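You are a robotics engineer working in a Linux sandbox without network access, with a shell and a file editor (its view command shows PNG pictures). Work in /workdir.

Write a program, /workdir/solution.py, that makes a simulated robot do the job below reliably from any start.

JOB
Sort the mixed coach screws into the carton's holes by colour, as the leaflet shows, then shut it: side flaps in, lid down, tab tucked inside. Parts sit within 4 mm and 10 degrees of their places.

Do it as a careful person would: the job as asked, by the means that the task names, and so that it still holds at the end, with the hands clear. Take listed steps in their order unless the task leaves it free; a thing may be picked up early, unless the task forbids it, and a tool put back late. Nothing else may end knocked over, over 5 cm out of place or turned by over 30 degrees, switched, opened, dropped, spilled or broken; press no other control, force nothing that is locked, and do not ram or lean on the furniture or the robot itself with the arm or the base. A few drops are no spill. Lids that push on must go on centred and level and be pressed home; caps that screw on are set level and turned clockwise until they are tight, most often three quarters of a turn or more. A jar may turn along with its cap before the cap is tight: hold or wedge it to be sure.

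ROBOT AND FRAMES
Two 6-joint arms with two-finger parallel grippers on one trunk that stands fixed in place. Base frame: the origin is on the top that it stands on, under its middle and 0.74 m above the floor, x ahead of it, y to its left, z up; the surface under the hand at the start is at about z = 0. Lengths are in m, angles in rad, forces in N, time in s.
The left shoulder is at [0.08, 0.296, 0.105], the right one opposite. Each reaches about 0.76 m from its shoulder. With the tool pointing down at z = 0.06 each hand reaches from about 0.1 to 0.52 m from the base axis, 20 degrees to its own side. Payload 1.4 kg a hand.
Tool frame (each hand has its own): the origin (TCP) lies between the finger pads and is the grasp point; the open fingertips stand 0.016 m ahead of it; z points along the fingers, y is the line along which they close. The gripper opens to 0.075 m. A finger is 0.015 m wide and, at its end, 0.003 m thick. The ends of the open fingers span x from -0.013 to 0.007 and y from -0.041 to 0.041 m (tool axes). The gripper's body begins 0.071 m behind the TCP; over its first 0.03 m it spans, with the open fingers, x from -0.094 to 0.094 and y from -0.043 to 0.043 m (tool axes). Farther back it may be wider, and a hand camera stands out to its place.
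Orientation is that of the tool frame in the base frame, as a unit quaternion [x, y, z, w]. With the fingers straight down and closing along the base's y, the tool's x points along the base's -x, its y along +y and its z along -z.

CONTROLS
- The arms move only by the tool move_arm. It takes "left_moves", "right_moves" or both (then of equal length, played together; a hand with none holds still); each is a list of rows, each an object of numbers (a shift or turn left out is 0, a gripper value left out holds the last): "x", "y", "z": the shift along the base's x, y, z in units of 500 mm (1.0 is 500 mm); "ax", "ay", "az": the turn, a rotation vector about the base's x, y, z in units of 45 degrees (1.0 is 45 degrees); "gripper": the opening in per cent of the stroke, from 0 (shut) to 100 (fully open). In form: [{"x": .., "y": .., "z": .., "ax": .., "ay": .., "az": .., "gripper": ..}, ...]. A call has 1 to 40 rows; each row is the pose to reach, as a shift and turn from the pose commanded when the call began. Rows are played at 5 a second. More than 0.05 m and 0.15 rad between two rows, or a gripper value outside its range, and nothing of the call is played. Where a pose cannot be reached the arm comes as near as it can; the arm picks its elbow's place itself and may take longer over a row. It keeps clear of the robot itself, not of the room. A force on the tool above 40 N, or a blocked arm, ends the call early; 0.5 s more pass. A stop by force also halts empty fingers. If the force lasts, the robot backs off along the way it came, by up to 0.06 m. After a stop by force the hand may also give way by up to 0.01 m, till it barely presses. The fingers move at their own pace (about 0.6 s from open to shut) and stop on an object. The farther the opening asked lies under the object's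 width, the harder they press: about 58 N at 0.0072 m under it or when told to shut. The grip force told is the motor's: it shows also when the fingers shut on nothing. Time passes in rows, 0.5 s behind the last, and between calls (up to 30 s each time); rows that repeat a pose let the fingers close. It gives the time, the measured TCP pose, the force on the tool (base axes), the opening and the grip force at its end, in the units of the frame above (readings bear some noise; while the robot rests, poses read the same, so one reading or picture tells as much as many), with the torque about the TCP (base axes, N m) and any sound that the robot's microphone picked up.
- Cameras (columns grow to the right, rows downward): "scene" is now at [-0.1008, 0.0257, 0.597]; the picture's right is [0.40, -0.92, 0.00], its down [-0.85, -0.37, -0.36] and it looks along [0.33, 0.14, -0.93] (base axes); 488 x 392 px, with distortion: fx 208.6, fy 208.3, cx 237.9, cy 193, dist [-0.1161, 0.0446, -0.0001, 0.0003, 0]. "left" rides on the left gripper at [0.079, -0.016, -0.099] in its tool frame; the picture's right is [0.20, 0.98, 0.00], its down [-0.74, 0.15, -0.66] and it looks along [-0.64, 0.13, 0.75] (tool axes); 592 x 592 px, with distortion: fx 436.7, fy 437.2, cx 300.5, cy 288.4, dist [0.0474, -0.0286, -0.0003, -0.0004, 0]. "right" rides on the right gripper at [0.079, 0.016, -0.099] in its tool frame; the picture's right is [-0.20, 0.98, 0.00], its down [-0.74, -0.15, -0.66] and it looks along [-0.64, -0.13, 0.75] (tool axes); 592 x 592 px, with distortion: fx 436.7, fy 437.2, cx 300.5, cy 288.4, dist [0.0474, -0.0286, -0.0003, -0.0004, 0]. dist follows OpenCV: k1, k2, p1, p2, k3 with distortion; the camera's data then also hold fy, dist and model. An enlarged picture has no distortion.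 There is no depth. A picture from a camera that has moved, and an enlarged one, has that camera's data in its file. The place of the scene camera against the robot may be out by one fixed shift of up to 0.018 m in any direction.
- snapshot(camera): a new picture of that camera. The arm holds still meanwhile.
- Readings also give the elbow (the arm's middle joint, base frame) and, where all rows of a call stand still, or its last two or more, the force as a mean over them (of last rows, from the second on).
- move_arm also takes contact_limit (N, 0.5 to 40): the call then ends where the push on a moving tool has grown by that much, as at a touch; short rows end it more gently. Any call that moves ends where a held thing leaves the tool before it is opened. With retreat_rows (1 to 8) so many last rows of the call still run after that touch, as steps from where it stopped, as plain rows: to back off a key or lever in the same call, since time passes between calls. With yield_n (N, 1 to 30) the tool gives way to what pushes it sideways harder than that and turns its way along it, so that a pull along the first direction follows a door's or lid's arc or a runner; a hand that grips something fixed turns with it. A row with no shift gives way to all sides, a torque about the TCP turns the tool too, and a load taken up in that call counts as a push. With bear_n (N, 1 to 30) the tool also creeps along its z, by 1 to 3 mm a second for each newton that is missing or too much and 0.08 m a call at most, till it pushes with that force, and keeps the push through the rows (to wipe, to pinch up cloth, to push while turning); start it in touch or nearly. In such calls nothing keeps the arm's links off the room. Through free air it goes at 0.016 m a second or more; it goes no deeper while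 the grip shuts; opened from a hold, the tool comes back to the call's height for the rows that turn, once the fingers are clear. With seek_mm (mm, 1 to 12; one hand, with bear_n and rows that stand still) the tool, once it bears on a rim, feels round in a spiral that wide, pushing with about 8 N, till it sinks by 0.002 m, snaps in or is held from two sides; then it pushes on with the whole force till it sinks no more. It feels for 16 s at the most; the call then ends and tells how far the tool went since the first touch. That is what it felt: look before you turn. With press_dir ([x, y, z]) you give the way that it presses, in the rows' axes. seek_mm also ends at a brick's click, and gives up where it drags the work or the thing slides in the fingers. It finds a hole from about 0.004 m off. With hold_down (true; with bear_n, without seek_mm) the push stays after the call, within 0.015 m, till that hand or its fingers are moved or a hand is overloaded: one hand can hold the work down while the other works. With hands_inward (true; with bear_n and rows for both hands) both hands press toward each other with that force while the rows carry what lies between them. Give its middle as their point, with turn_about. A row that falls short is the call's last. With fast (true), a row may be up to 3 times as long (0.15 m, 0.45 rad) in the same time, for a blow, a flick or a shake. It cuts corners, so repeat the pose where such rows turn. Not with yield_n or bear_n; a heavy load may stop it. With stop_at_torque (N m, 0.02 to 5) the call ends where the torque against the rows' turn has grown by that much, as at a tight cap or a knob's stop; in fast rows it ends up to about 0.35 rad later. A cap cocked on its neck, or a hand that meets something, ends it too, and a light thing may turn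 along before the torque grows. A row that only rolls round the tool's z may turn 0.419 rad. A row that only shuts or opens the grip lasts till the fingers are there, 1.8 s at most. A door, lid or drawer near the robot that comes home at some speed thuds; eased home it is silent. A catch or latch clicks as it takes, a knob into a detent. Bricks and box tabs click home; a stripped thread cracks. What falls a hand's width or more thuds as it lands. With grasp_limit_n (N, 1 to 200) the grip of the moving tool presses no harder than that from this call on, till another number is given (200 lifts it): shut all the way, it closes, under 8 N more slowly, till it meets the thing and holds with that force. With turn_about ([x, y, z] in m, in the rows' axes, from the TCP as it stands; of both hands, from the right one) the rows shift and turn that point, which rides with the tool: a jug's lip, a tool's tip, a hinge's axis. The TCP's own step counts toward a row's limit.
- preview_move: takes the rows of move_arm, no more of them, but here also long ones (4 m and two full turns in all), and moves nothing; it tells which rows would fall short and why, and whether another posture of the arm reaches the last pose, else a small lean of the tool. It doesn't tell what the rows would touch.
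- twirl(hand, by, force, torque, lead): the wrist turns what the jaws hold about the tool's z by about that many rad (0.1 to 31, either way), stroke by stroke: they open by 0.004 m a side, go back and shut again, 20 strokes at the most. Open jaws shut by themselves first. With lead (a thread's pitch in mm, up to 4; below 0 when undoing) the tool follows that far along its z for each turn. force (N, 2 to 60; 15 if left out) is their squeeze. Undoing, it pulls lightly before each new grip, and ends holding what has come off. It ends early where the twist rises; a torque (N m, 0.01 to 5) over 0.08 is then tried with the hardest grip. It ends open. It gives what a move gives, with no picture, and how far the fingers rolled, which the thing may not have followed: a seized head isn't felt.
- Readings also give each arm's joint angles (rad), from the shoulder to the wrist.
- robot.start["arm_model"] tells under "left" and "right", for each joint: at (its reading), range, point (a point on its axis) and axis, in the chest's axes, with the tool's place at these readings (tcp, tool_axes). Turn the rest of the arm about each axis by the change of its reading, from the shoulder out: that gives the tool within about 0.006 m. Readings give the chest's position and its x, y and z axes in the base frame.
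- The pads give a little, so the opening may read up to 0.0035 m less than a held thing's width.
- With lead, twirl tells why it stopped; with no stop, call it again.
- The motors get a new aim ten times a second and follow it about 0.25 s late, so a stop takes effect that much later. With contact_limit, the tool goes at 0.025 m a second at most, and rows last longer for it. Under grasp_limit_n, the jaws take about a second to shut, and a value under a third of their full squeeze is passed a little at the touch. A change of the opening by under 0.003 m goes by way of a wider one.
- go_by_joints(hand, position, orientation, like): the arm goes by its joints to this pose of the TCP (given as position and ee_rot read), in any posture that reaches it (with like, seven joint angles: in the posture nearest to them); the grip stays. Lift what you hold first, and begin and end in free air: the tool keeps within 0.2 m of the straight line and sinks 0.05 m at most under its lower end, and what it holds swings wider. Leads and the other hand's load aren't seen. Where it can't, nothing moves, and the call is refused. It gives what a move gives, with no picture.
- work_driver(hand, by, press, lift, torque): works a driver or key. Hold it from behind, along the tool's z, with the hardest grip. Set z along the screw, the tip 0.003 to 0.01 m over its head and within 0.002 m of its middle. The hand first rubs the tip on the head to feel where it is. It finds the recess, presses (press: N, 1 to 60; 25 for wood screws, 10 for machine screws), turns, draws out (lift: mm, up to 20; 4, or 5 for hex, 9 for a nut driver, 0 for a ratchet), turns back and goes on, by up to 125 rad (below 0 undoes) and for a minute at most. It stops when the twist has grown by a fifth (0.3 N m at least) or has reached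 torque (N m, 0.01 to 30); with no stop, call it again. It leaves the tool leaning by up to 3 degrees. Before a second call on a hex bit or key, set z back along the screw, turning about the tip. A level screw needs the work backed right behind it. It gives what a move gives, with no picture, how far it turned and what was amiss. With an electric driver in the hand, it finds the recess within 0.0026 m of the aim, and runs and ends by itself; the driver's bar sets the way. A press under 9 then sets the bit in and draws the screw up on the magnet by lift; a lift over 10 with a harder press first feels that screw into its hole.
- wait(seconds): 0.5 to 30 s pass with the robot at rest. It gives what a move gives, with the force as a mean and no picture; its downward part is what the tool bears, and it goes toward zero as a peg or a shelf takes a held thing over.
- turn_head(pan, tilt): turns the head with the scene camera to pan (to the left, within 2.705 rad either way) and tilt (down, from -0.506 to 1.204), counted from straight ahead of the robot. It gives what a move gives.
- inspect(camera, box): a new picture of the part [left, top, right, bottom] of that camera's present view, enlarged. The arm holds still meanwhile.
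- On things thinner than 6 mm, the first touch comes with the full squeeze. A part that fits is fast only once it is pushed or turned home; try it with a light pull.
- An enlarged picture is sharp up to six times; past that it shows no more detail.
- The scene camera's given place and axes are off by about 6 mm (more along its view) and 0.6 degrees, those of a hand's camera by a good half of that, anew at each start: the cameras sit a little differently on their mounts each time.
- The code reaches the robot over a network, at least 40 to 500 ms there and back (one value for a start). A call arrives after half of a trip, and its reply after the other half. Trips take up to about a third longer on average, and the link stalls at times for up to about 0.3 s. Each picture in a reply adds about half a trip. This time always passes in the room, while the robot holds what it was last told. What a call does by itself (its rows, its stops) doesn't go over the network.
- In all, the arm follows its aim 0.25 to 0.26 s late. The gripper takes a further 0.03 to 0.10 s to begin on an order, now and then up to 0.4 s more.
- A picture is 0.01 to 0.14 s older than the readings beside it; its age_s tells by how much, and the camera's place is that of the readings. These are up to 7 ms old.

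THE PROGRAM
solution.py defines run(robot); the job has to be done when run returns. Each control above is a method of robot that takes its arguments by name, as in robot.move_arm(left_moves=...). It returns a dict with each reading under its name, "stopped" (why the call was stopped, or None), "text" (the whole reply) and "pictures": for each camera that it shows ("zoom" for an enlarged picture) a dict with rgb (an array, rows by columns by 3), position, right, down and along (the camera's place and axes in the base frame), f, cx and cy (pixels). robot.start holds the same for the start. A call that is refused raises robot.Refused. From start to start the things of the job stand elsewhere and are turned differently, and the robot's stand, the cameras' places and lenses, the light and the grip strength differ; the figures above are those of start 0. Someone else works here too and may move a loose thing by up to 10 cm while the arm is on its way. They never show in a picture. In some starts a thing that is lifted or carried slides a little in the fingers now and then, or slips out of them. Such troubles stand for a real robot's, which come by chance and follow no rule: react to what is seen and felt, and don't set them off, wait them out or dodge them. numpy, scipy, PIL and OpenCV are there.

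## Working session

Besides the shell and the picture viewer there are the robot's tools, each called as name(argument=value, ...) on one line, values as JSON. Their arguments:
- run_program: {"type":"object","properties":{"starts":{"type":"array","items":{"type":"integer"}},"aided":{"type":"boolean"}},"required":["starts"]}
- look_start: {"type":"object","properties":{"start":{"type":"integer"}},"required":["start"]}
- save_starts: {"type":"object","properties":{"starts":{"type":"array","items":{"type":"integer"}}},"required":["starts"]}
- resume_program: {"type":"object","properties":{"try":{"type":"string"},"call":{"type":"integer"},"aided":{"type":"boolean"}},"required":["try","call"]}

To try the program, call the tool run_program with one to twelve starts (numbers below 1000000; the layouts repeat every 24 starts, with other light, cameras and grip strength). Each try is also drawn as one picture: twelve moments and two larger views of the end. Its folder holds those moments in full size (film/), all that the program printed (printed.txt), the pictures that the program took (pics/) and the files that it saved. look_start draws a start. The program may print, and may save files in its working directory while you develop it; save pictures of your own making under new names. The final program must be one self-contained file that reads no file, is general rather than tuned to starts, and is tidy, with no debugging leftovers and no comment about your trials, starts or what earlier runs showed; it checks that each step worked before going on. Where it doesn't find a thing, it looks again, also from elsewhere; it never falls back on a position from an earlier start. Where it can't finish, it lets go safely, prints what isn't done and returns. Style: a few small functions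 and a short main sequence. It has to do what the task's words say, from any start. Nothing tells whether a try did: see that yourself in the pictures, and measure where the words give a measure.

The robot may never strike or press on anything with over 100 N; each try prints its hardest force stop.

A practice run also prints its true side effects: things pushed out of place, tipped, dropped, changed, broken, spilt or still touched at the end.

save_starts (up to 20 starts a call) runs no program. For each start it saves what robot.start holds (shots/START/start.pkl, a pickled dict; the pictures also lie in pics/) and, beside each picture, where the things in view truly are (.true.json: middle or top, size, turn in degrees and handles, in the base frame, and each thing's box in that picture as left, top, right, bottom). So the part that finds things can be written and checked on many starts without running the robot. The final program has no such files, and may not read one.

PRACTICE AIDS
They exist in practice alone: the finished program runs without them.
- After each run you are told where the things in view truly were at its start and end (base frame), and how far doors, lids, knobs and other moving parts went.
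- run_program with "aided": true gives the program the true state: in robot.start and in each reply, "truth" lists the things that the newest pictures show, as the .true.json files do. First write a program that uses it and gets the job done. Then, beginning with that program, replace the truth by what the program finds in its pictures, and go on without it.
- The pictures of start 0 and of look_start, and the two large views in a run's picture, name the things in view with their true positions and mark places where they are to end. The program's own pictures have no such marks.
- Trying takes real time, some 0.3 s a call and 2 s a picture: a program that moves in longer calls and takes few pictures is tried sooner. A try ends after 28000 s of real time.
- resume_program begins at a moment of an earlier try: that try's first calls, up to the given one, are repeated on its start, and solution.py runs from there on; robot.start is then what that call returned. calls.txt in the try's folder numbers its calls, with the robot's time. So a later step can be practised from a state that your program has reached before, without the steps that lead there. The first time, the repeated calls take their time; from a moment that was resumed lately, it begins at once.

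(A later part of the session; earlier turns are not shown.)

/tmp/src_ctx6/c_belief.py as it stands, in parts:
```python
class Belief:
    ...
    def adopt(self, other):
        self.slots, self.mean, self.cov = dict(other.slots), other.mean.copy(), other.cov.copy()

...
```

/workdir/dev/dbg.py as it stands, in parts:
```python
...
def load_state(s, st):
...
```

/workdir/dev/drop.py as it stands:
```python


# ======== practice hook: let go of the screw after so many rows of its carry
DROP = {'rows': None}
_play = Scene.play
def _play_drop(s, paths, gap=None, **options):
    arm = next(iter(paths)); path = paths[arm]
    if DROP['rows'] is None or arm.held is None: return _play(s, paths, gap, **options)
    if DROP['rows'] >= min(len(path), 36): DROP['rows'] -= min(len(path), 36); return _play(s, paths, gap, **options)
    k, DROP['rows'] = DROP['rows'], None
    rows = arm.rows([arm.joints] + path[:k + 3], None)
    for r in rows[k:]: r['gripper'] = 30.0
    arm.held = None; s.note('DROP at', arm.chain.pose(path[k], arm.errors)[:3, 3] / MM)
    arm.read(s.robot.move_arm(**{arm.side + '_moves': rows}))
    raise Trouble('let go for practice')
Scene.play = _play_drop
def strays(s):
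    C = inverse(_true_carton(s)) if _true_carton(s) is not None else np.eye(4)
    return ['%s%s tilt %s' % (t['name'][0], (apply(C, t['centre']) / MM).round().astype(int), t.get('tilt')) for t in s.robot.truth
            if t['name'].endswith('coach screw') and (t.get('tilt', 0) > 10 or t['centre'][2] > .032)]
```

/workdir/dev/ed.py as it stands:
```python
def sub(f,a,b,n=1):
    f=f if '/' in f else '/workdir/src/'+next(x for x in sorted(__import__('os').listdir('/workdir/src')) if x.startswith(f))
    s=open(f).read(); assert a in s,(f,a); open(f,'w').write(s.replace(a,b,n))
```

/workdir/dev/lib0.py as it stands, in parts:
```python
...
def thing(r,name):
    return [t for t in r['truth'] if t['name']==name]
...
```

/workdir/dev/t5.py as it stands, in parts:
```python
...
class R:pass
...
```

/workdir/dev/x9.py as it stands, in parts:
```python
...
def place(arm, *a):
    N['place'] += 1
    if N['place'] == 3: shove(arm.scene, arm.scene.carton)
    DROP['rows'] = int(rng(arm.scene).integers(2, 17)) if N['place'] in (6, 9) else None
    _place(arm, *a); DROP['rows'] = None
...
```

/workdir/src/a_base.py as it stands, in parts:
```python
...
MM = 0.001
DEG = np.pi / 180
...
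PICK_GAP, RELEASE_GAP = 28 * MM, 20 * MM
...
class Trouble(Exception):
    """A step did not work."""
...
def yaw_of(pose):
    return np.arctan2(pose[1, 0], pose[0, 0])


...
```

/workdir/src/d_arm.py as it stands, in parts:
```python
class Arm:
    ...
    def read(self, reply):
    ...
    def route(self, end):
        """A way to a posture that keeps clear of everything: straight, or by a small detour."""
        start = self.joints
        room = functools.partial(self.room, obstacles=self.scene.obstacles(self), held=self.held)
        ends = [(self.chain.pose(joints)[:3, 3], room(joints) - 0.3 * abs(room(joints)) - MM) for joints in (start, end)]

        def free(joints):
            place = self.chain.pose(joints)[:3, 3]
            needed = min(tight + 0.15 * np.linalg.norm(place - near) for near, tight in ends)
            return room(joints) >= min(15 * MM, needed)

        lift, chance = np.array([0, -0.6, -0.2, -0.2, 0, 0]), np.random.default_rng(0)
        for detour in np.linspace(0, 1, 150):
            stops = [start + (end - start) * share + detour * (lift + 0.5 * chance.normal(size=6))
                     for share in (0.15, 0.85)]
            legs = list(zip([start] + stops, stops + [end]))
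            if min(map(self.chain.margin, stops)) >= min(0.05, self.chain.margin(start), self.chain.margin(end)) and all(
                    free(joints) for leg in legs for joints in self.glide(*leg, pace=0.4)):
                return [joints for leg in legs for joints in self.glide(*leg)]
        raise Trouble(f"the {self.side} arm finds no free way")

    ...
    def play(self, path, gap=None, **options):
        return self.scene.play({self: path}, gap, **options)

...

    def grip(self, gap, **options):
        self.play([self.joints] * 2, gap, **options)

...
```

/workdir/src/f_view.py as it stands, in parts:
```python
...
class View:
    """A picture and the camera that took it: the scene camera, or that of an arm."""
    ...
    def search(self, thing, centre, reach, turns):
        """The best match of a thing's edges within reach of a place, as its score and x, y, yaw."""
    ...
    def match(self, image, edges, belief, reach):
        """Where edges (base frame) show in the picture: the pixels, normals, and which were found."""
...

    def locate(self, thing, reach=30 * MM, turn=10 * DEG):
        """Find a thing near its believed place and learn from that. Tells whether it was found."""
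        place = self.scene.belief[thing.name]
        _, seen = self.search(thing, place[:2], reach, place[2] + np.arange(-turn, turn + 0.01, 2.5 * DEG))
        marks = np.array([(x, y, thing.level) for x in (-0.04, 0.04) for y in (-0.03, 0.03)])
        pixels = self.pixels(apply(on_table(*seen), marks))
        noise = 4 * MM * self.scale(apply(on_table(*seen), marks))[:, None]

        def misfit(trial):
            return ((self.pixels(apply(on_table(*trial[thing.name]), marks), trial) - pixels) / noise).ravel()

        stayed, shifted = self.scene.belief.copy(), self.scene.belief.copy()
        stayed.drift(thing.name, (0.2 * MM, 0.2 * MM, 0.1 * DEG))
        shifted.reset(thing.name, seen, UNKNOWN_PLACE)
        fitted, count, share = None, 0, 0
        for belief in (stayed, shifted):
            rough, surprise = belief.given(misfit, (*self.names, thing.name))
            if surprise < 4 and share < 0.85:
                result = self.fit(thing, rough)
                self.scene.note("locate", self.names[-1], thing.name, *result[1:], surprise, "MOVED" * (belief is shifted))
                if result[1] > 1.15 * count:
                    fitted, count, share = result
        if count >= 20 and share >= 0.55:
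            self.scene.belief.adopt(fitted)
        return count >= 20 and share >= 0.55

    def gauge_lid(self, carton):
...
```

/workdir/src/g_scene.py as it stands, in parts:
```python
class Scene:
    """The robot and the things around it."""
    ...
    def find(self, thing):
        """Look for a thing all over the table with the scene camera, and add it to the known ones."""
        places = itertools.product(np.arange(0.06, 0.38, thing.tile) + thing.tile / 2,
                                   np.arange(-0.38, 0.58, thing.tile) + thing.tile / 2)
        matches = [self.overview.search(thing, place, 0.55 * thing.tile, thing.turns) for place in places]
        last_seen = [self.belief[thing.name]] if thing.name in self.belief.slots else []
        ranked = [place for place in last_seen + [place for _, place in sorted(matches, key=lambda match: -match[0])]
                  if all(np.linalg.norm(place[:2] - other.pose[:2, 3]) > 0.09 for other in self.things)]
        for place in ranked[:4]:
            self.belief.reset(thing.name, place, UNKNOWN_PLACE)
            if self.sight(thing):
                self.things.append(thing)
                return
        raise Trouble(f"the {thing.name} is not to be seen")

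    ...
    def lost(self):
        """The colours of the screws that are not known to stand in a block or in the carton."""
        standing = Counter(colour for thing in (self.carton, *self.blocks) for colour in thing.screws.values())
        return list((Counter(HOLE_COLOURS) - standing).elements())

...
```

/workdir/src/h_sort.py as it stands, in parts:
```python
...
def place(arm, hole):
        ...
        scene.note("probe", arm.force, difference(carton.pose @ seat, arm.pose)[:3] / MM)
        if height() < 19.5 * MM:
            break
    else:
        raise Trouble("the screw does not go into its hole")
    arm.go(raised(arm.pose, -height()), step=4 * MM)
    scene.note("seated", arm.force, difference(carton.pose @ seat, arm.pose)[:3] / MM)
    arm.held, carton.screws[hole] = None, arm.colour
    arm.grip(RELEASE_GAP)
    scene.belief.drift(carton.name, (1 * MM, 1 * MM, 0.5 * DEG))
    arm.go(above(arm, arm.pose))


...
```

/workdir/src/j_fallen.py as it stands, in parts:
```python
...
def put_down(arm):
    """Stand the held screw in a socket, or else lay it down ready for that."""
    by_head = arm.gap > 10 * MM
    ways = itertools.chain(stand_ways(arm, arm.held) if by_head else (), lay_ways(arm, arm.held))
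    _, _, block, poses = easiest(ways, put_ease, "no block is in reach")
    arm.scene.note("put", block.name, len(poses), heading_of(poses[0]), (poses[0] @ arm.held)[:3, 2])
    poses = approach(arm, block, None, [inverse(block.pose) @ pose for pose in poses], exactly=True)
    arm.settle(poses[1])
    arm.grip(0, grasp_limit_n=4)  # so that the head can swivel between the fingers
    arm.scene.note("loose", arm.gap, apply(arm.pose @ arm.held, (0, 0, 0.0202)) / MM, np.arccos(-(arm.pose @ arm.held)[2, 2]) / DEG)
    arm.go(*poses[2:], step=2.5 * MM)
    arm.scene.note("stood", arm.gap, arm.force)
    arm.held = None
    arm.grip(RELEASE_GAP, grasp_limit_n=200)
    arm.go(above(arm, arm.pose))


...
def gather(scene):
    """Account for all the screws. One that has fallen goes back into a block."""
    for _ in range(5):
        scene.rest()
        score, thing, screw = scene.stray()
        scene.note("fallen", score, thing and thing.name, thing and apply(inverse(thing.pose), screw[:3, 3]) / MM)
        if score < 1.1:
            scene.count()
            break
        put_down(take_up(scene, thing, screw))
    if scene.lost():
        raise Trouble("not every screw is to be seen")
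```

```bash
cd /workdir && cat dev/dbg.py | head -40; for r in runs/*; do n=$(grep -c locate $r/printed.txt 2>/dev/null); [ "${n:-0}" -gt 60 ] && echo -n "$(basename $r):$n "; done; echo; grep locate runs/049_start88/printed.txt | head -20
```

```text
# ======== development harness (not part of the final program)
import pickle, time, traceback, os
np.set_printoptions(precision=2, suppress=True, linewidth=200)
SCENE, STATES, BASE = [], {}, [0]
_scene_init = Scene.__init__
def _scene_init2(s, r): _scene_init(s, r); SCENE[:] = [s]
Scene.__init__ = _scene_init2
def dump_state(s):
    return dict(belief=(dict(s.belief.slots), s.belief.mean.copy(), s.belief.cov.copy()), things=[t.name for t in s.things],
                screws={t.name: dict(t.screws) for t in [s.carton] + s.blocks}, angles=dict(s.carton.angles),
                arms={k: (a.joints.copy(), a.gap, None if a.held is None else a.held.copy(), a.force, a.colour) for k, a in s.arms.items()},
                overview=OVER[0])
OVER = [None]
def load_state(s, st):
    s.belief.slots, s.belief.mean, s.belief.cov = dict(st['belief'][0]), st['belief'][1].copy(), st['belief'][2].copy()
    allt = {t.name: t for t in [s.carton, s.leaflet] + s.blocks}
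    s.things = [allt[n] for n in st['things']]
    for n, v in st['screws'].items(): allt[n].screws = dict(v)
    s.carton.flaps = {k: st['angles'][k] for k in ('left', 'right')}
    if 'lid' not in s.belief.slots: s.carton.expect_lid(st['angles']['lid'])
    for k, v in st['arms'].items(): a = s.arms[k]; a.joints, a.gap, a.held, a.force = v[:4]; a.colour = (v[4:] or [None])[0]
    if st['overview'] is not None: OVER[0] = st['overview']; s.overview = View(s, st['overview'])
class Recorder:
    def __init__(s, robot):
        s._r = robot; s.start = robot.start; s.Refused = robot.Refused; s.log = []; s.truth = robot.start.get('truth', []); s.time = 0
    def __getattr__(s, name):
        def call(**kw):
            if SCENE: STATES[BASE[0] + len(s.log)] = dump_state(SCENE[0])
            r = getattr(s._r, name)(**kw)
            if name == 'snapshot' and kw['camera'] == 'scene': OVER[0] = r['pictures']['scene']
            s.log.append((name, kw, r)); s.truth = r.get('truth', s.truth); s.time = r.get('time', s.time)
            if r.get('stopped'): NOTE.write('   STOP %s\n' % r['stopped'])
            for l in r['text'].split('\n'):
                if 'sound' in l.lower() or 'heard' in l.lower(): NOTE.write('   TEXT %s\n' % l[:300])
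            return r
        return call
NOTE = open('notes.txt', 'w')
def _fmt(w):
```

```bash
cd /workdir; ls dev
```

```text
b1.py
b2.py
b3.py
build.sh
cal.pkl
cal2.pkl
cam.pkl
crop.py
dbg.py
drop.py
e1.py
e2.py
e3.py
e4.py
ed.py
endsheet.py
final.sh
final_v1.py
from.py
g1.py
kin.py
lib0.py
m0.png
m1.png
m1.py
m2.py
m3.py
m4.py
m5.py
m6.py
m7.py
mont.py
nt.sh
replay.py
src_v1
t1.py
t10.py
t11.py
t12.py
t13.py
t14.py
t15.py
t16.py
t17.py
t18.py
t19.py
t2.py
t20.py
t21.py
t22.py
t23.py
t3.py
t4.py
t5.py
t6.py
t7.py
t8.py
t9.py
t_park.py
tab.py
v.png
v2.png
x1.py
x2.py
x3.py
x4.py
x5.py
x6.py
x7.py
x8.py
x9.py
xlib.py
zs.py
```

```bash
cd /workdir && for r in runs/0[3-4]*; do n=$(grep -c locate $r/notes.txt 2>/dev/null); [ "${n:-0}" -gt 50 ] && echo -n "$(basename $r):$n "; done; echo; grep locate runs/039_start43/notes.txt | head -12; sed -n 40,80p dev/dbg.py; cat dev/t5.py
```

```text
034_start4:58 036_start27:51 036_start35:61 036_start36:60 038_start26:68 038_start27:54 038_start29:51 038_start30:55 038_start33:55 038_start39:110 038_start40:58 038_start41:64 038_start42:59 038_start52:84 039_start44:53 039_start46:51 039_start47:51 039_start48:59 039_start50:57 039_start51:54 039_start53:52 039_start54:58 039_start55:51 039_start56:53 049_start87:64 
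#11 t12 locate scene camera carton 216 1 0.0409  prior err [-5.5 -3. ] 0.0
#12 t12 locate scene camera first block 200 0.952 0.0583  prior err [-7. -2.] 0.0
#14 t12 locate scene camera second block 132 0.943 0.158  prior err [-12.   2.] 0.0
#16 t12 locate scene camera leaflet 79 0.859 0.114 
#18 t36 locate right carton 181 0.887 1.47  prior err [-15.47  -1.31] -0.1
#20 t40 locate right carton 195 1 1.02  prior err [-1.29 -4.02] 0.0
#23 t52 locate left carton 157 0.969 1.52  prior err [ 0.99 -1.72] 0.1
#25 t56 locate left carton 195 0.975 1.18  prior err [5.22 0.09] -0.2
#28 t63 locate left second block 95 1 0.568  prior err [ 8.59 -0.98] -0.9
#30 t66 locate left second block 62 1 0  prior err [ 8.35 -0.29] -0.8
#37 t79 locate left carton 177 0.973 0  prior err [ 6.55 -1.41] -0.5
#40 t84 locate left carton 188 0.974 0  prior err [ 6.64 -1.48] -0.5
def _fmt(w):
    if isinstance(w, (float, np.floating)): return '%.3g' % w
    if isinstance(w, (list, tuple)): return '[' + ' '.join(map(_fmt, w)) + ']'
    return str(w)
def _true_carton(s):
    t = [t for t in s.robot.truth if t['name'] == 'coach screw carton']
    return on_table(*t[0]['centre'][:2], t[0]['yaw'] * DEG) if t else None
def _now(t):
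    if 'now' in t: return t['now']
    for v in t.values():
        if isinstance(v, dict) and 'now' in v: return v['now']
def _note(s, *words):
    extra = ''
    if words[0] == 'locate':
        p = s.belief[words[2]] if words[2] in s.belief.slots else None
        ts = [t for t in s.robot.truth if t['name'] in ('coach screw carton', 'screw block') and np.linalg.norm(p[:2] - t['centre'][:2]) < .05]
        if ts: extra = ' prior err %s %.1f' % ((p[:2] - ts[0]['centre'][:2]) / MM, p[2] / DEG - ts[0]['yaw'])
    if words[0] in ('over hole', 'seated', 'plan', 'truth') and _true_carton(s) is not None:
        C = inverse(_true_carton(s))
        for t in s.robot.truth:
            if t['name'].endswith('coach screw'):
                p = apply(C, t['centre']) / MM
                if abs(p[0]) < 90 and abs(p[1]) < 60: extra += ' %s%s t%s y%.0f' % (t['name'][0], p.round().astype(int), t['tilt'], (t['yaw'] - yaw_of(inverse(C)) / DEG + 30) % 60 - 30)
    if words[0] == 'a':
        for t in s.robot.truth:
            if t['name'] == 'coach screw carton': extra += ' C%s %s' % (np.round(np.array(t['centre'][:2]) * 1000).astype(int), t['yaw']) + (' tilt %s' % t['tilt'] if t.get('tilt') else '')
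        for key, word in (('L', 'left coach'), ('R', 'right coach'), ('lid', 'carton lid'), ('tab', 'carton tab')):
            for t in s.robot.truth:
                if word in t['name']: extra += ' %s %s' % (key, _now(t))
    NOTE.write('#%d t%.0f %s%s\n' % (s.robot._r.i if isinstance(getattr(s.robot._r, '__dict__', {}).get('i'), int) else BASE[0] + len(s.robot.log), s.robot.time, ' '.join(map(_fmt, words)), extra)); NOTE.flush()
Scene.note = _note
_run = run
def run(robot):
    rec = Recorder(robot); t0 = time.time()
    try: _run(rec)
    except Exception: traceback.print_exc(file=NOTE); print(traceback.format_exc()[-300:])
    NOTE.write('real %.0f s cpu %.0f\n' % (time.time() - t0, time.process_time())); NOTE.flush()
    pickle.dump((rec.start, rec.log), open('log.pkl', 'wb'))
    STATES[BASE[0] + len(rec.log)] = dump_state(SCENE[0]); pickle.dump((rec.start, STATES), open('states.pkl', 'wb'))
# rectify the lid from logged pictures
import sys,pickle,glob
import numpy as np
exec(''.join(open(f).read() for f in sorted(glob.glob('src/*.py')))+open('dev/dbg.py').read().replace("open('notes.txt', 'w')","sys.stdout"))
class R:pass
def view_at(run,k):
    start,states=pickle.load(open(run+'/states.pkl','rb'));_,log=pickle.load(open(run+'/log.pkl','rb'))
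    base=min(states);r=R();r.start=start;r.truth=[];r.log=[];r.time=0;r._r=r
    s=Scene(r);load_state(s,states[k-1]);name,kw,rep=log[k-1-base];pic=list(rep['pictures'].values())[0]
    return s,View(s,pic,s.arms.get(kw['camera'])),rep
def pics(run):
    start,states=pickle.load(open(run+'/states.pkl','rb'));_,log=pickle.load(open(run+'/log.pkl','rb'))
    return [(min(states)+i+1,e[0],e[1]['camera']) for i,e in enumerate(log) if e[0] in('snapshot','inspect')]
if __name__=='__main__':
    run='runs/029_start1';print(pics(run));out=[]
    for k,_,_ in pics(run)[:3]:
        s,v,_=view_at(run,k)
        g=np.dstack(np.meshgrid(np.arange(-90,90,.25),np.arange(55,-55,-.25),[58.5]))*MM
        px=v.pixels(apply(s.carton.pose,g));im=np.dstack([sample(v.rgb[...,c],px) for c in (2,1,0)]).astype(np.uint8).copy()
        for x in range(-80,81,10):
            for y in range(-50,51,10):cv2.circle(im,((x+90)*4,(55-y)*4),1,(0,255,0),-1)
        out.append(im)
    cv2.imwrite('dev/v2.png',np.vstack(out[1:]))
```

```bash
cd /workdir && cat > /tmp/st.py <<'E'
import glob,re,collections,numpy as np
D=collections.defaultdict(list)
for f in glob.glob('runs/039_*/notes.txt')+glob.glob('runs/038_*/notes.txt'):
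    best={}
    for l in open(f):
        m=re.match(r'#(\d+) t\d+ locate (scene camera|left|right) (carton|first block|second block|leaflet) (\d+) ([\d.]+) ([\d.e-]+) ?(MOVED)?',l)
        if m:
            k=(m[1],m[2] if m[2][0]=='s' else 'hand',m[3].split()[-1])
            if k not in best or int(m[4])>1.15*best[k][0]: best[k]=(int(m[4]),float(m[5]),m[7],f[5:16])
    for k,v in best.items(): D[k[1:]].append((v[1],v[0],v[2],v[3],k[0]))
for k,v in D.items():
    s=np.array([x[0] for x in v]);print(k,len(v),'pct',np.percentile(s,[0,1,2,5,10,50]).round(2),'moved',sum(x[2] is not None for x in v))
    print('   ',[x for x in sorted(v,key=lambda x:x[0])[:8]])
E
python3 /tmp/st.py; grep -n -B1 -A8 SHOVE runs/049_start88/notes.txt | cut -c1-150 | head -50
```

```text
('scene camera', 'carton') 140 pct [0.67 0.68 0.69 0.77 0.81 0.94] moved 1
    [(0.667, 166, None, '038_start39', '263'), (0.683, 170, None, '038_start39', '280'), (0.687, 171, None, '038_start39', '309'), (0.695, 173, None, '038_start39', '267'), (0.699, 174, None, '038_start39', '324'), (0.703, 175, None, '038_start39', '296'), (0.759, 189, None, '038_start27', '250'), (0.769, 180, None, '038_start39', '245')]
('scene camera', 'block') 90 pct [0.67 0.67 0.68 0.69 0.75 0.87] moved 0
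    [(0.667, 140, None, '038_start39', '283'), (0.667, 140, None, '038_start39', '340'), (0.681, 143, None, '038_start39', '268'), (0.681, 143, None, '038_start39', '310'), (0.686, 144, None, '038_start39', '14'), (0.69, 145, None, '038_start39', '325'), (0.714, 150, None, '038_start39', '297'), (0.75, 105, None, '039_start48', '12')]
('scene camera', 'leaflet') 45 pct [0.64 0.64 0.65 0.67 0.69 0.79] moved 0
    [(0.637, 65, None, '038_start39', '329'), (0.653, 62, None, '038_start39', '301'), (0.662, 49, None, '039_start51', '16'), (0.683, 71, None, '039_start48', '273'), (0.685, 63, None, '039_start46', '16'), (0.695, 66, None, '039_start56', '16'), (0.711, 64, None, '038_start39', '342'), (0.712, 74, None, '038_start49', '16')]
('hand', 'carton') 599 pct [0.29 0.56 0.77 0.86 0.91 0.99] moved 5
    [(0.292, 35, None, '038_start39', '319'), (0.297, 44, None, '038_start39', '291'), (0.394, 54, None, '038_start39', '304'), (0.469, 68, None, '038_start39', '332'), (0.475, 66, 'MOVED', '038_start39', '275'), (0.55, 93, 'MOVED', '038_start39', '317'), (0.558, 77, 'MOVED', '038_start39', '289'), (0.733, 154, None, '038_start39', '18')]
('hand', 'block') 374 pct [0.64 0.75 0.77 0.8  0.86 1.  ] moved 1
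    [(0.635, 94, None, '039_start47', '194'), (0.705, 110, None, '038_start33', '188'), (0.733, 96, None, '038_start26', '77'), (0.745, 105, None, '038_start33', '93'), (0.751, 133, None, '039_start47', '99'), (0.752, 97, None, '039_start50', '74'), (0.755, 108, None, '039_start54', '52'), (0.77, 124, None, '038_start26', '197')]
11-#52 t88 plan yellow left 8 second block 3 1 2.36 y[-50  21  27] t0 y0
12:#52 t88 SHOVE second block 0.076 0.384
13-#55 t95 locate left second block 13 0.0977 0 MOVED
14-#55 t95 TROUBLE the second block is not where it was
15-#61 t100 locate scene camera second block 65 0.31 0.787 
16-#61 t100 locate scene camera second block 65 0.31 0 MOVED
17-#63 t100 fallen 0 None None
18-#64 t100 colours {0: 'zinc', 1: 'yellow', 2: 'yellow', 3: 'black'}
19-#65 t100 colours {1: 'zinc', 2: 'black', 3: 'yellow'}
20-#74 t145 plan yellow left 8 second block 3 1 2.36 y[-50  21  27] t0 y0
--
26-#103 t197 gripped 0.0116 [-1.63  0.    5.67]
27:#104 t200 SHOVE carton 0.0539 4.96
28-#106 t203 locate right carton 98 0.601 0 MOVED
29-#109 t208 locate right carton 78 0.65 1.26  prior err [-12.49 -32.95] -0.5
30-#109 t208 locate right carton 78 0.655 0 MOVED prior err [-12.49 -32.95] -0.5
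31-#113 t213 over hole 2 y[-50  21  27] t0 y0 y[-51 -21  27] t0 y0 y[20 21 58] t1 y0
32-#114 t215 probe [ 0.2 -0.1  1.1] [-0.77  0.81 12.81]
33-#115 t216 seated [ 0.5 -0.3 -0.1] [-0.14  0.28  2.54] y[-51  20  27] t0 y0 y[-51 -21  27] t0 y0 y[18 20 29] t1 y0
34-#117 t220 plan yellow right 22 first block 2 3 0.353 y[-51  20  27] t0 y0 y[-51 -21  27] t0 y0 y[18 20 27] t1 y0
35-#128 t236 gripped 0.0116 [-2.14  0.    6.67]
```

```bash
cd /workdir && for s in 85 86; do echo == $s; grep -v -e locate -e 'over hole' -e probe -e seated -e gripped -e plan -e colours -e filled runs/049_start$s/notes.txt | cut -c1-170 | head -24; done; cat dev/build.sh dev/final.sh dev/ed.py
```

```text
== 85
#4 t6 tips left 0.996 [2.83 0.64 1.8 ]
#7 t9 tips right 1.15 [-1.92 -2.99 -0.14]
#13 t11 fallen 0 None None
#46 t93 SHOVE first block 0.0723 1.76
#49 t100 TROUBLE the first block is not where it was
#57 t106 fallen 0 None None
#99 t226 SHOVE carton 0.0853 3.33
#101 t232 TROUBLE the carton is not where it was
#109 t240 put second block 7 [-15 25] [ 0.05 -0.01 -1.  ]
#119 t277 loose 0.0127 [ 177.71 -106.01   56.8 ] 3.47 y[ 180 -110   57] t3
#120 t280 stood 0.0127 [-0.4  0.2 -0.1] y[ 181 -109   33] t3
#126 t288 fallen 0.293 carton [-49.   13.   33.5]
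#194 t435 DROP at [159.9   34.09 148.71]
#195 t440 TROUBLE let go for practice
#205 t446 fallen 1.88 carton [61.   3.  33.5] b[163  69  33] t86
#205 t446 take left [-79.5 10] -1.41e-33 [-23.64   0.    16.17]
#216 t502 down [-0.1 -0.7 -0.6] [ 0.67 -2.04  2.39] b[163  69  33] t86
#217 t504 nipped 0.0062 [-21.2   0.   16.7] b[165  69  33] t85
#218 t507 put first block 3 [95.1 10] [ 0.09 -0.99 -0.07]
   STOP stopped in row 23 (left hand): the held thing left the tool; the commanded pose is now the measured one
   TEXT heard: thud
#221 t519 TROUBLE the screw slipped out of the fingers
#231 t524 fallen 0.966 carton [100.   41.    5.5] b[246 190   5] t86
#234 t524 TROUBLE not every screw is to be seen
== 86
#4 t5 tips left 1.57 [ 0.56  1.77 -4.44]
#7 t6 tips right 1.29 [ 2.16  1.03 -3.75]
#13 t8 fallen 0 None None
#47 t77 SHOVE second block 0.0417 2.27
#76 t129 SHOVE carton 0.0741 1.82
#78 t134 TROUBLE the carton is not where it was
#86 t141 put first block 7 [-15 25] [ 0.05 -0.01 -1.  ]
   STOP stopped in row 14 (right hand): the held thing left the tool; the commanded pose is now the measured one
   TEXT heard: thud
#89 t166 TROUBLE the screw slipped out of the fingers
#99 t170 fallen 2 first block [58.  78.   5.5] y[ 217 -172    5] t86
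#99 t170 take right [76 -5] -1.26e-33 [ 0.  0. 12.]
#109 t214 down [0.6 1.2 0.3] [0.49 0.19 1.67] y[ 217 -172    5] t86
#110 t215 nipped 0.0133 [ 0.24  0.   13.68] y[ 217 -172    6] t87
#111 t218 put first block 7 [15 55] [-0.42 -0.11 -0.9 ]
#114 t222 TROUBLE the right arm finds no free way
#122 t231 put first block 7 [15 55] [-0.42 -0.11 -0.9 ]
#126 t255 TROUBLE the right arm finds no free way
#135 t268 put second block 7 [105 55] [ 0.11 -0.42 -0.9 ]
#146 t301 loose 0.0143 [241.6  272.15  54.51] 25.5 y[252 272  54] t27
#147 t305 stood 0.0143 [-0.1  1.3 -0.2] y[255 260  34] t3
#154 t315 fallen 1.11 carton [  27.  -147.     5.5]
#154 t315 TROUBLE no hand gets at the fallen screw
#164 t349 fallen 0.915 second block [54.  60.   5.5]
#!/bin/bash
cd /workdir
cat src/*.py "$@" > solution.py
python3 -c "import ast,sys;ast.parse(open('solution.py').read())"
#!/bin/bash
cd /workdir
python3 - <<'PY'
import glob,re,ast
t=''.join(open(f).read() for f in sorted(glob.glob('src/*.py')))
t=t.replace('''    def note(self, *words):
        pass

''','')
t='\n'.join(l for l in t.split('\n') if not re.match(r'\s*(self\.|arm\.|SCENE\[0\]\.)?(scene\.)?note\(',l))
t=re.sub(r'\n{4,}','\n\n\n',t)
ast.parse(t); assert 'note(' not in t
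open('solution.py','w').write(t)
PY
wc -l solution.py
def sub(f,a,b,n=1):
    f=f if '/' in f else '/workdir/src/'+next(x for x in sorted(__import__('os').listdir('/workdir/src')) if x.startswith(f))
    s=open(f).read(); assert a in s,(f,a); open(f,'w').write(s.replace(a,b,n))
```

```bash
cd /workdir && cp -r src dev/src_v2a && python3 - <<'E'
exec(open('/workdir/dev/ed.py').read())
sub('d','''        raise Trouble(f"the {self.side} arm finds no free way")''','''        self.shunned.append(end)
        raise Trouble(f"the {self.side} arm finds no free way")''')
sub('d','''    def grip(self, gap, **options):
        self.play([self.joints] * 2, gap, **options)''','''    def grip(self, gap, force=200):
        self.play([self.joints] * 2, gap, grasp_limit_n=force)''')
sub('j','arm.grip(0, grasp_limit_n=4)','arm.grip(0, force=4)')
sub('j','arm.grip(RELEASE_GAP, grasp_limit_n=200)','arm.grip(RELEASE_GAP)')
sub('j','''        if score < 1.1:
            scene.count()
            break
''','''        if score < 1.4:
            scene.count()
        if score < 1.1 or not scene.lost():
            break
''')
sub('f','''    def locate(self, thing, reach=30 * MM, turn=10 * DEG):
        """Find a thing near its believed place and learn from that. Tells whether it was found."""
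''','''    def follow(self, thing, reach, turn):
        """The best fit of a thing near its believed place, whether it has stayed there or not."""
''')
sub('f','''        if count >= 20 and share >= 0.55:
            self.scene.belief.adopt(fitted)
        return count >= 20 and share >= 0.55
''','''        return fitted, count, share

    def locate(self, thing, reach=30 * MM, turn=10 * DEG):
        """Find a thing near its believed place and learn from that. Tells whether it was found."""
        fitted, count, share = self.follow(thing, reach, turn)
        if count < 20 or share < 0.55:
            return False
        if share < 0.85 and self.follow(thing, 110 * MM, 15 * DEG)[1] > 1.25 * count:
            return False  # it has been moved, and only a part of its pattern fits here
        self.scene.belief.adopt(fitted)
        return True
''')
sub('g','''        last_seen = [self.belief[thing.name]] if thing.name in self.belief.slots else []
        ranked = [place for place in last_seen + [place for _, place in sorted(matches, key=lambda match: -match[0])]
''','''        if thing.name in self.belief.slots:  # favour the place where it was
            score, place = self.overview.search(thing, self.belief[thing.name][:2], 15 * MM, thing.turns)
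            matches.append((1.3 * score, place))
        ranked = [place for _, place in sorted(matches, key=lambda match: -match[0])
''')
E
cat > dev/t24.py <<'E'
# offline: false vetoes and shove detection of View.locate on logged pictures
import sys,time,re
exec(open('dev/t5.py').read().split("if __name__")[0])
Scene.note=lambda *a:None
rng=np.random.default_rng(0);T=Counter()
for run in sys.argv[1:]:
    start,states=pickle.load(open(run+'/states.pkl','rb'));_,log=pickle.load(open(run+'/log.pkl','rb'))
    r=R();r.start=start;r.truth=[];r.log=[];r.time=0;r._r=r;s=Scene(r);seen=set()
    for l in open(run+'/notes.txt'):
        m=re.match(r'#(\d+) t\d+ locate (scene camera|left|right) (carton|first block|second block|leaflet) (\d+) ([\d.]+)',l)
        if not m or m[1] in seen: continue
        seen.add(m[1]);k=int(m[1]);name,kw,rep=log[k-1];pic=list(rep['pictures'].values())[0]
        def fresh():
            load_state(s,states[k-1]);return View(s,pic,s.arms.get(kw['camera'])),{t.name:t for t in [s.carton,s.leaflet]+s.blocks}[m[3]]
        v,th=fresh()
        if th.covered: continue
        f,c,sh=v.follow(th,30*MM,10*DEG)
        if sh<.85:
            t=time.time();w=v.follow(th,110*MM,15*DEG);T['doubt']+=1;T['t']+=time.time()-t
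            if w[1]>1.1*c: print(run[5:],k,m[2],m[3],c,round(sh,2),'wide',w[1],round(w[2],2),((w[0][th.name]-f[th.name])*1000).round())
        if m[3]=='carton' and rng.random()<.25:
            v,th=fresh();a=rng.choice([0,np.pi])+yaw_of(th.pose)+rng.normal()*.4;d=rng.uniform(.025,.08)
            s.belief.mean[s.belief.slots['carton']]+=(d*np.cos(a),d*np.sin(a),rng.normal()*.05)
            ok=v.locate(th);err=np.linalg.norm((s.belief['carton']-f['carton'])[:2])
            T['rejected' if not ok else 'found' if err<.02 else 'WRONG']+=1
            if ok and err>=.02: print('WRONG',run[5:],k,m[2],round(d*1000),round(err*1000),v.follow(th,8*MM,0)[1:],c,sh)
print(T)
E
timeout 570 python3 dev/t24.py runs/039_start4[3-8]
```

```text
039_start45 23 left carton 123 0.73 wide 200 0.98 [  2. -13.  -3.]
WRONG 039_start45 87 right 59 33 (np.int64(110), np.float64(0.6586826347305389)) 107 0.9727272727272728
039_start48 18 right carton 130 0.65 wide 187 0.98 [ 3. -6.  2.]
Counter({'rejected': 27, 'doubt': 13, 't': 8.140363931655884, 'found': 8, 'WRONG': 1})
```

```bash
cd /workdir && python3 - <<'E'
exec(open('/workdir/dev/ed.py').read())
sub('f','''if share < 0.85 and self.follow(thing, 110 * MM, 15 * DEG)[1] > 1.25 * count:''','''if share < 0.85 and np.prod(self.follow(thing, 110 * MM, 15 * DEG)[1:]) > 1.25 * count * share:''')
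sub('/workdir/dev/t24.py','if w[1]>1.1*c:','if w[1]*w[2]>1.1*c*sh:')
sub('/workdir/dev/t24.py','f,c,sh=v.follow(th,30*MM,10*DEG)','f,c,sh=v.follow(th,45*MM if k<26 and m[2][0]!="s" else 30*MM,10*DEG)')
E
(timeout 570 python3 dev/t24.py runs/039_start4[3-9] > /tmp/o1 2>&1 &) ; timeout 570 python3 dev/t24.py runs/039_start5? runs/038_start4[0-2]; sleep 5; cat /tmp/o1
```

```text
Counter({'t': 44.36677622795105, 'rejected': 44, 'doubt': 33, 'found': 13})
Counter({'rejected': 28, 't': 13.052329778671265, 'doubt': 11, 'found': 8})
```

```bash
cd /workdir && sed -i "s/DROP\['rows'\] = int(rng(arm.scene).integers(2, 17)) if N\['place'\] in (6, 9) else None/DROP['rows'] = int(rng(arm.scene).integers(2, 17)) if N['place'] == 7 else None/" dev/x9.py && dev/build.sh dev/dbg.py dev/drop.py dev/x9.py
```

```text
(no output)
```

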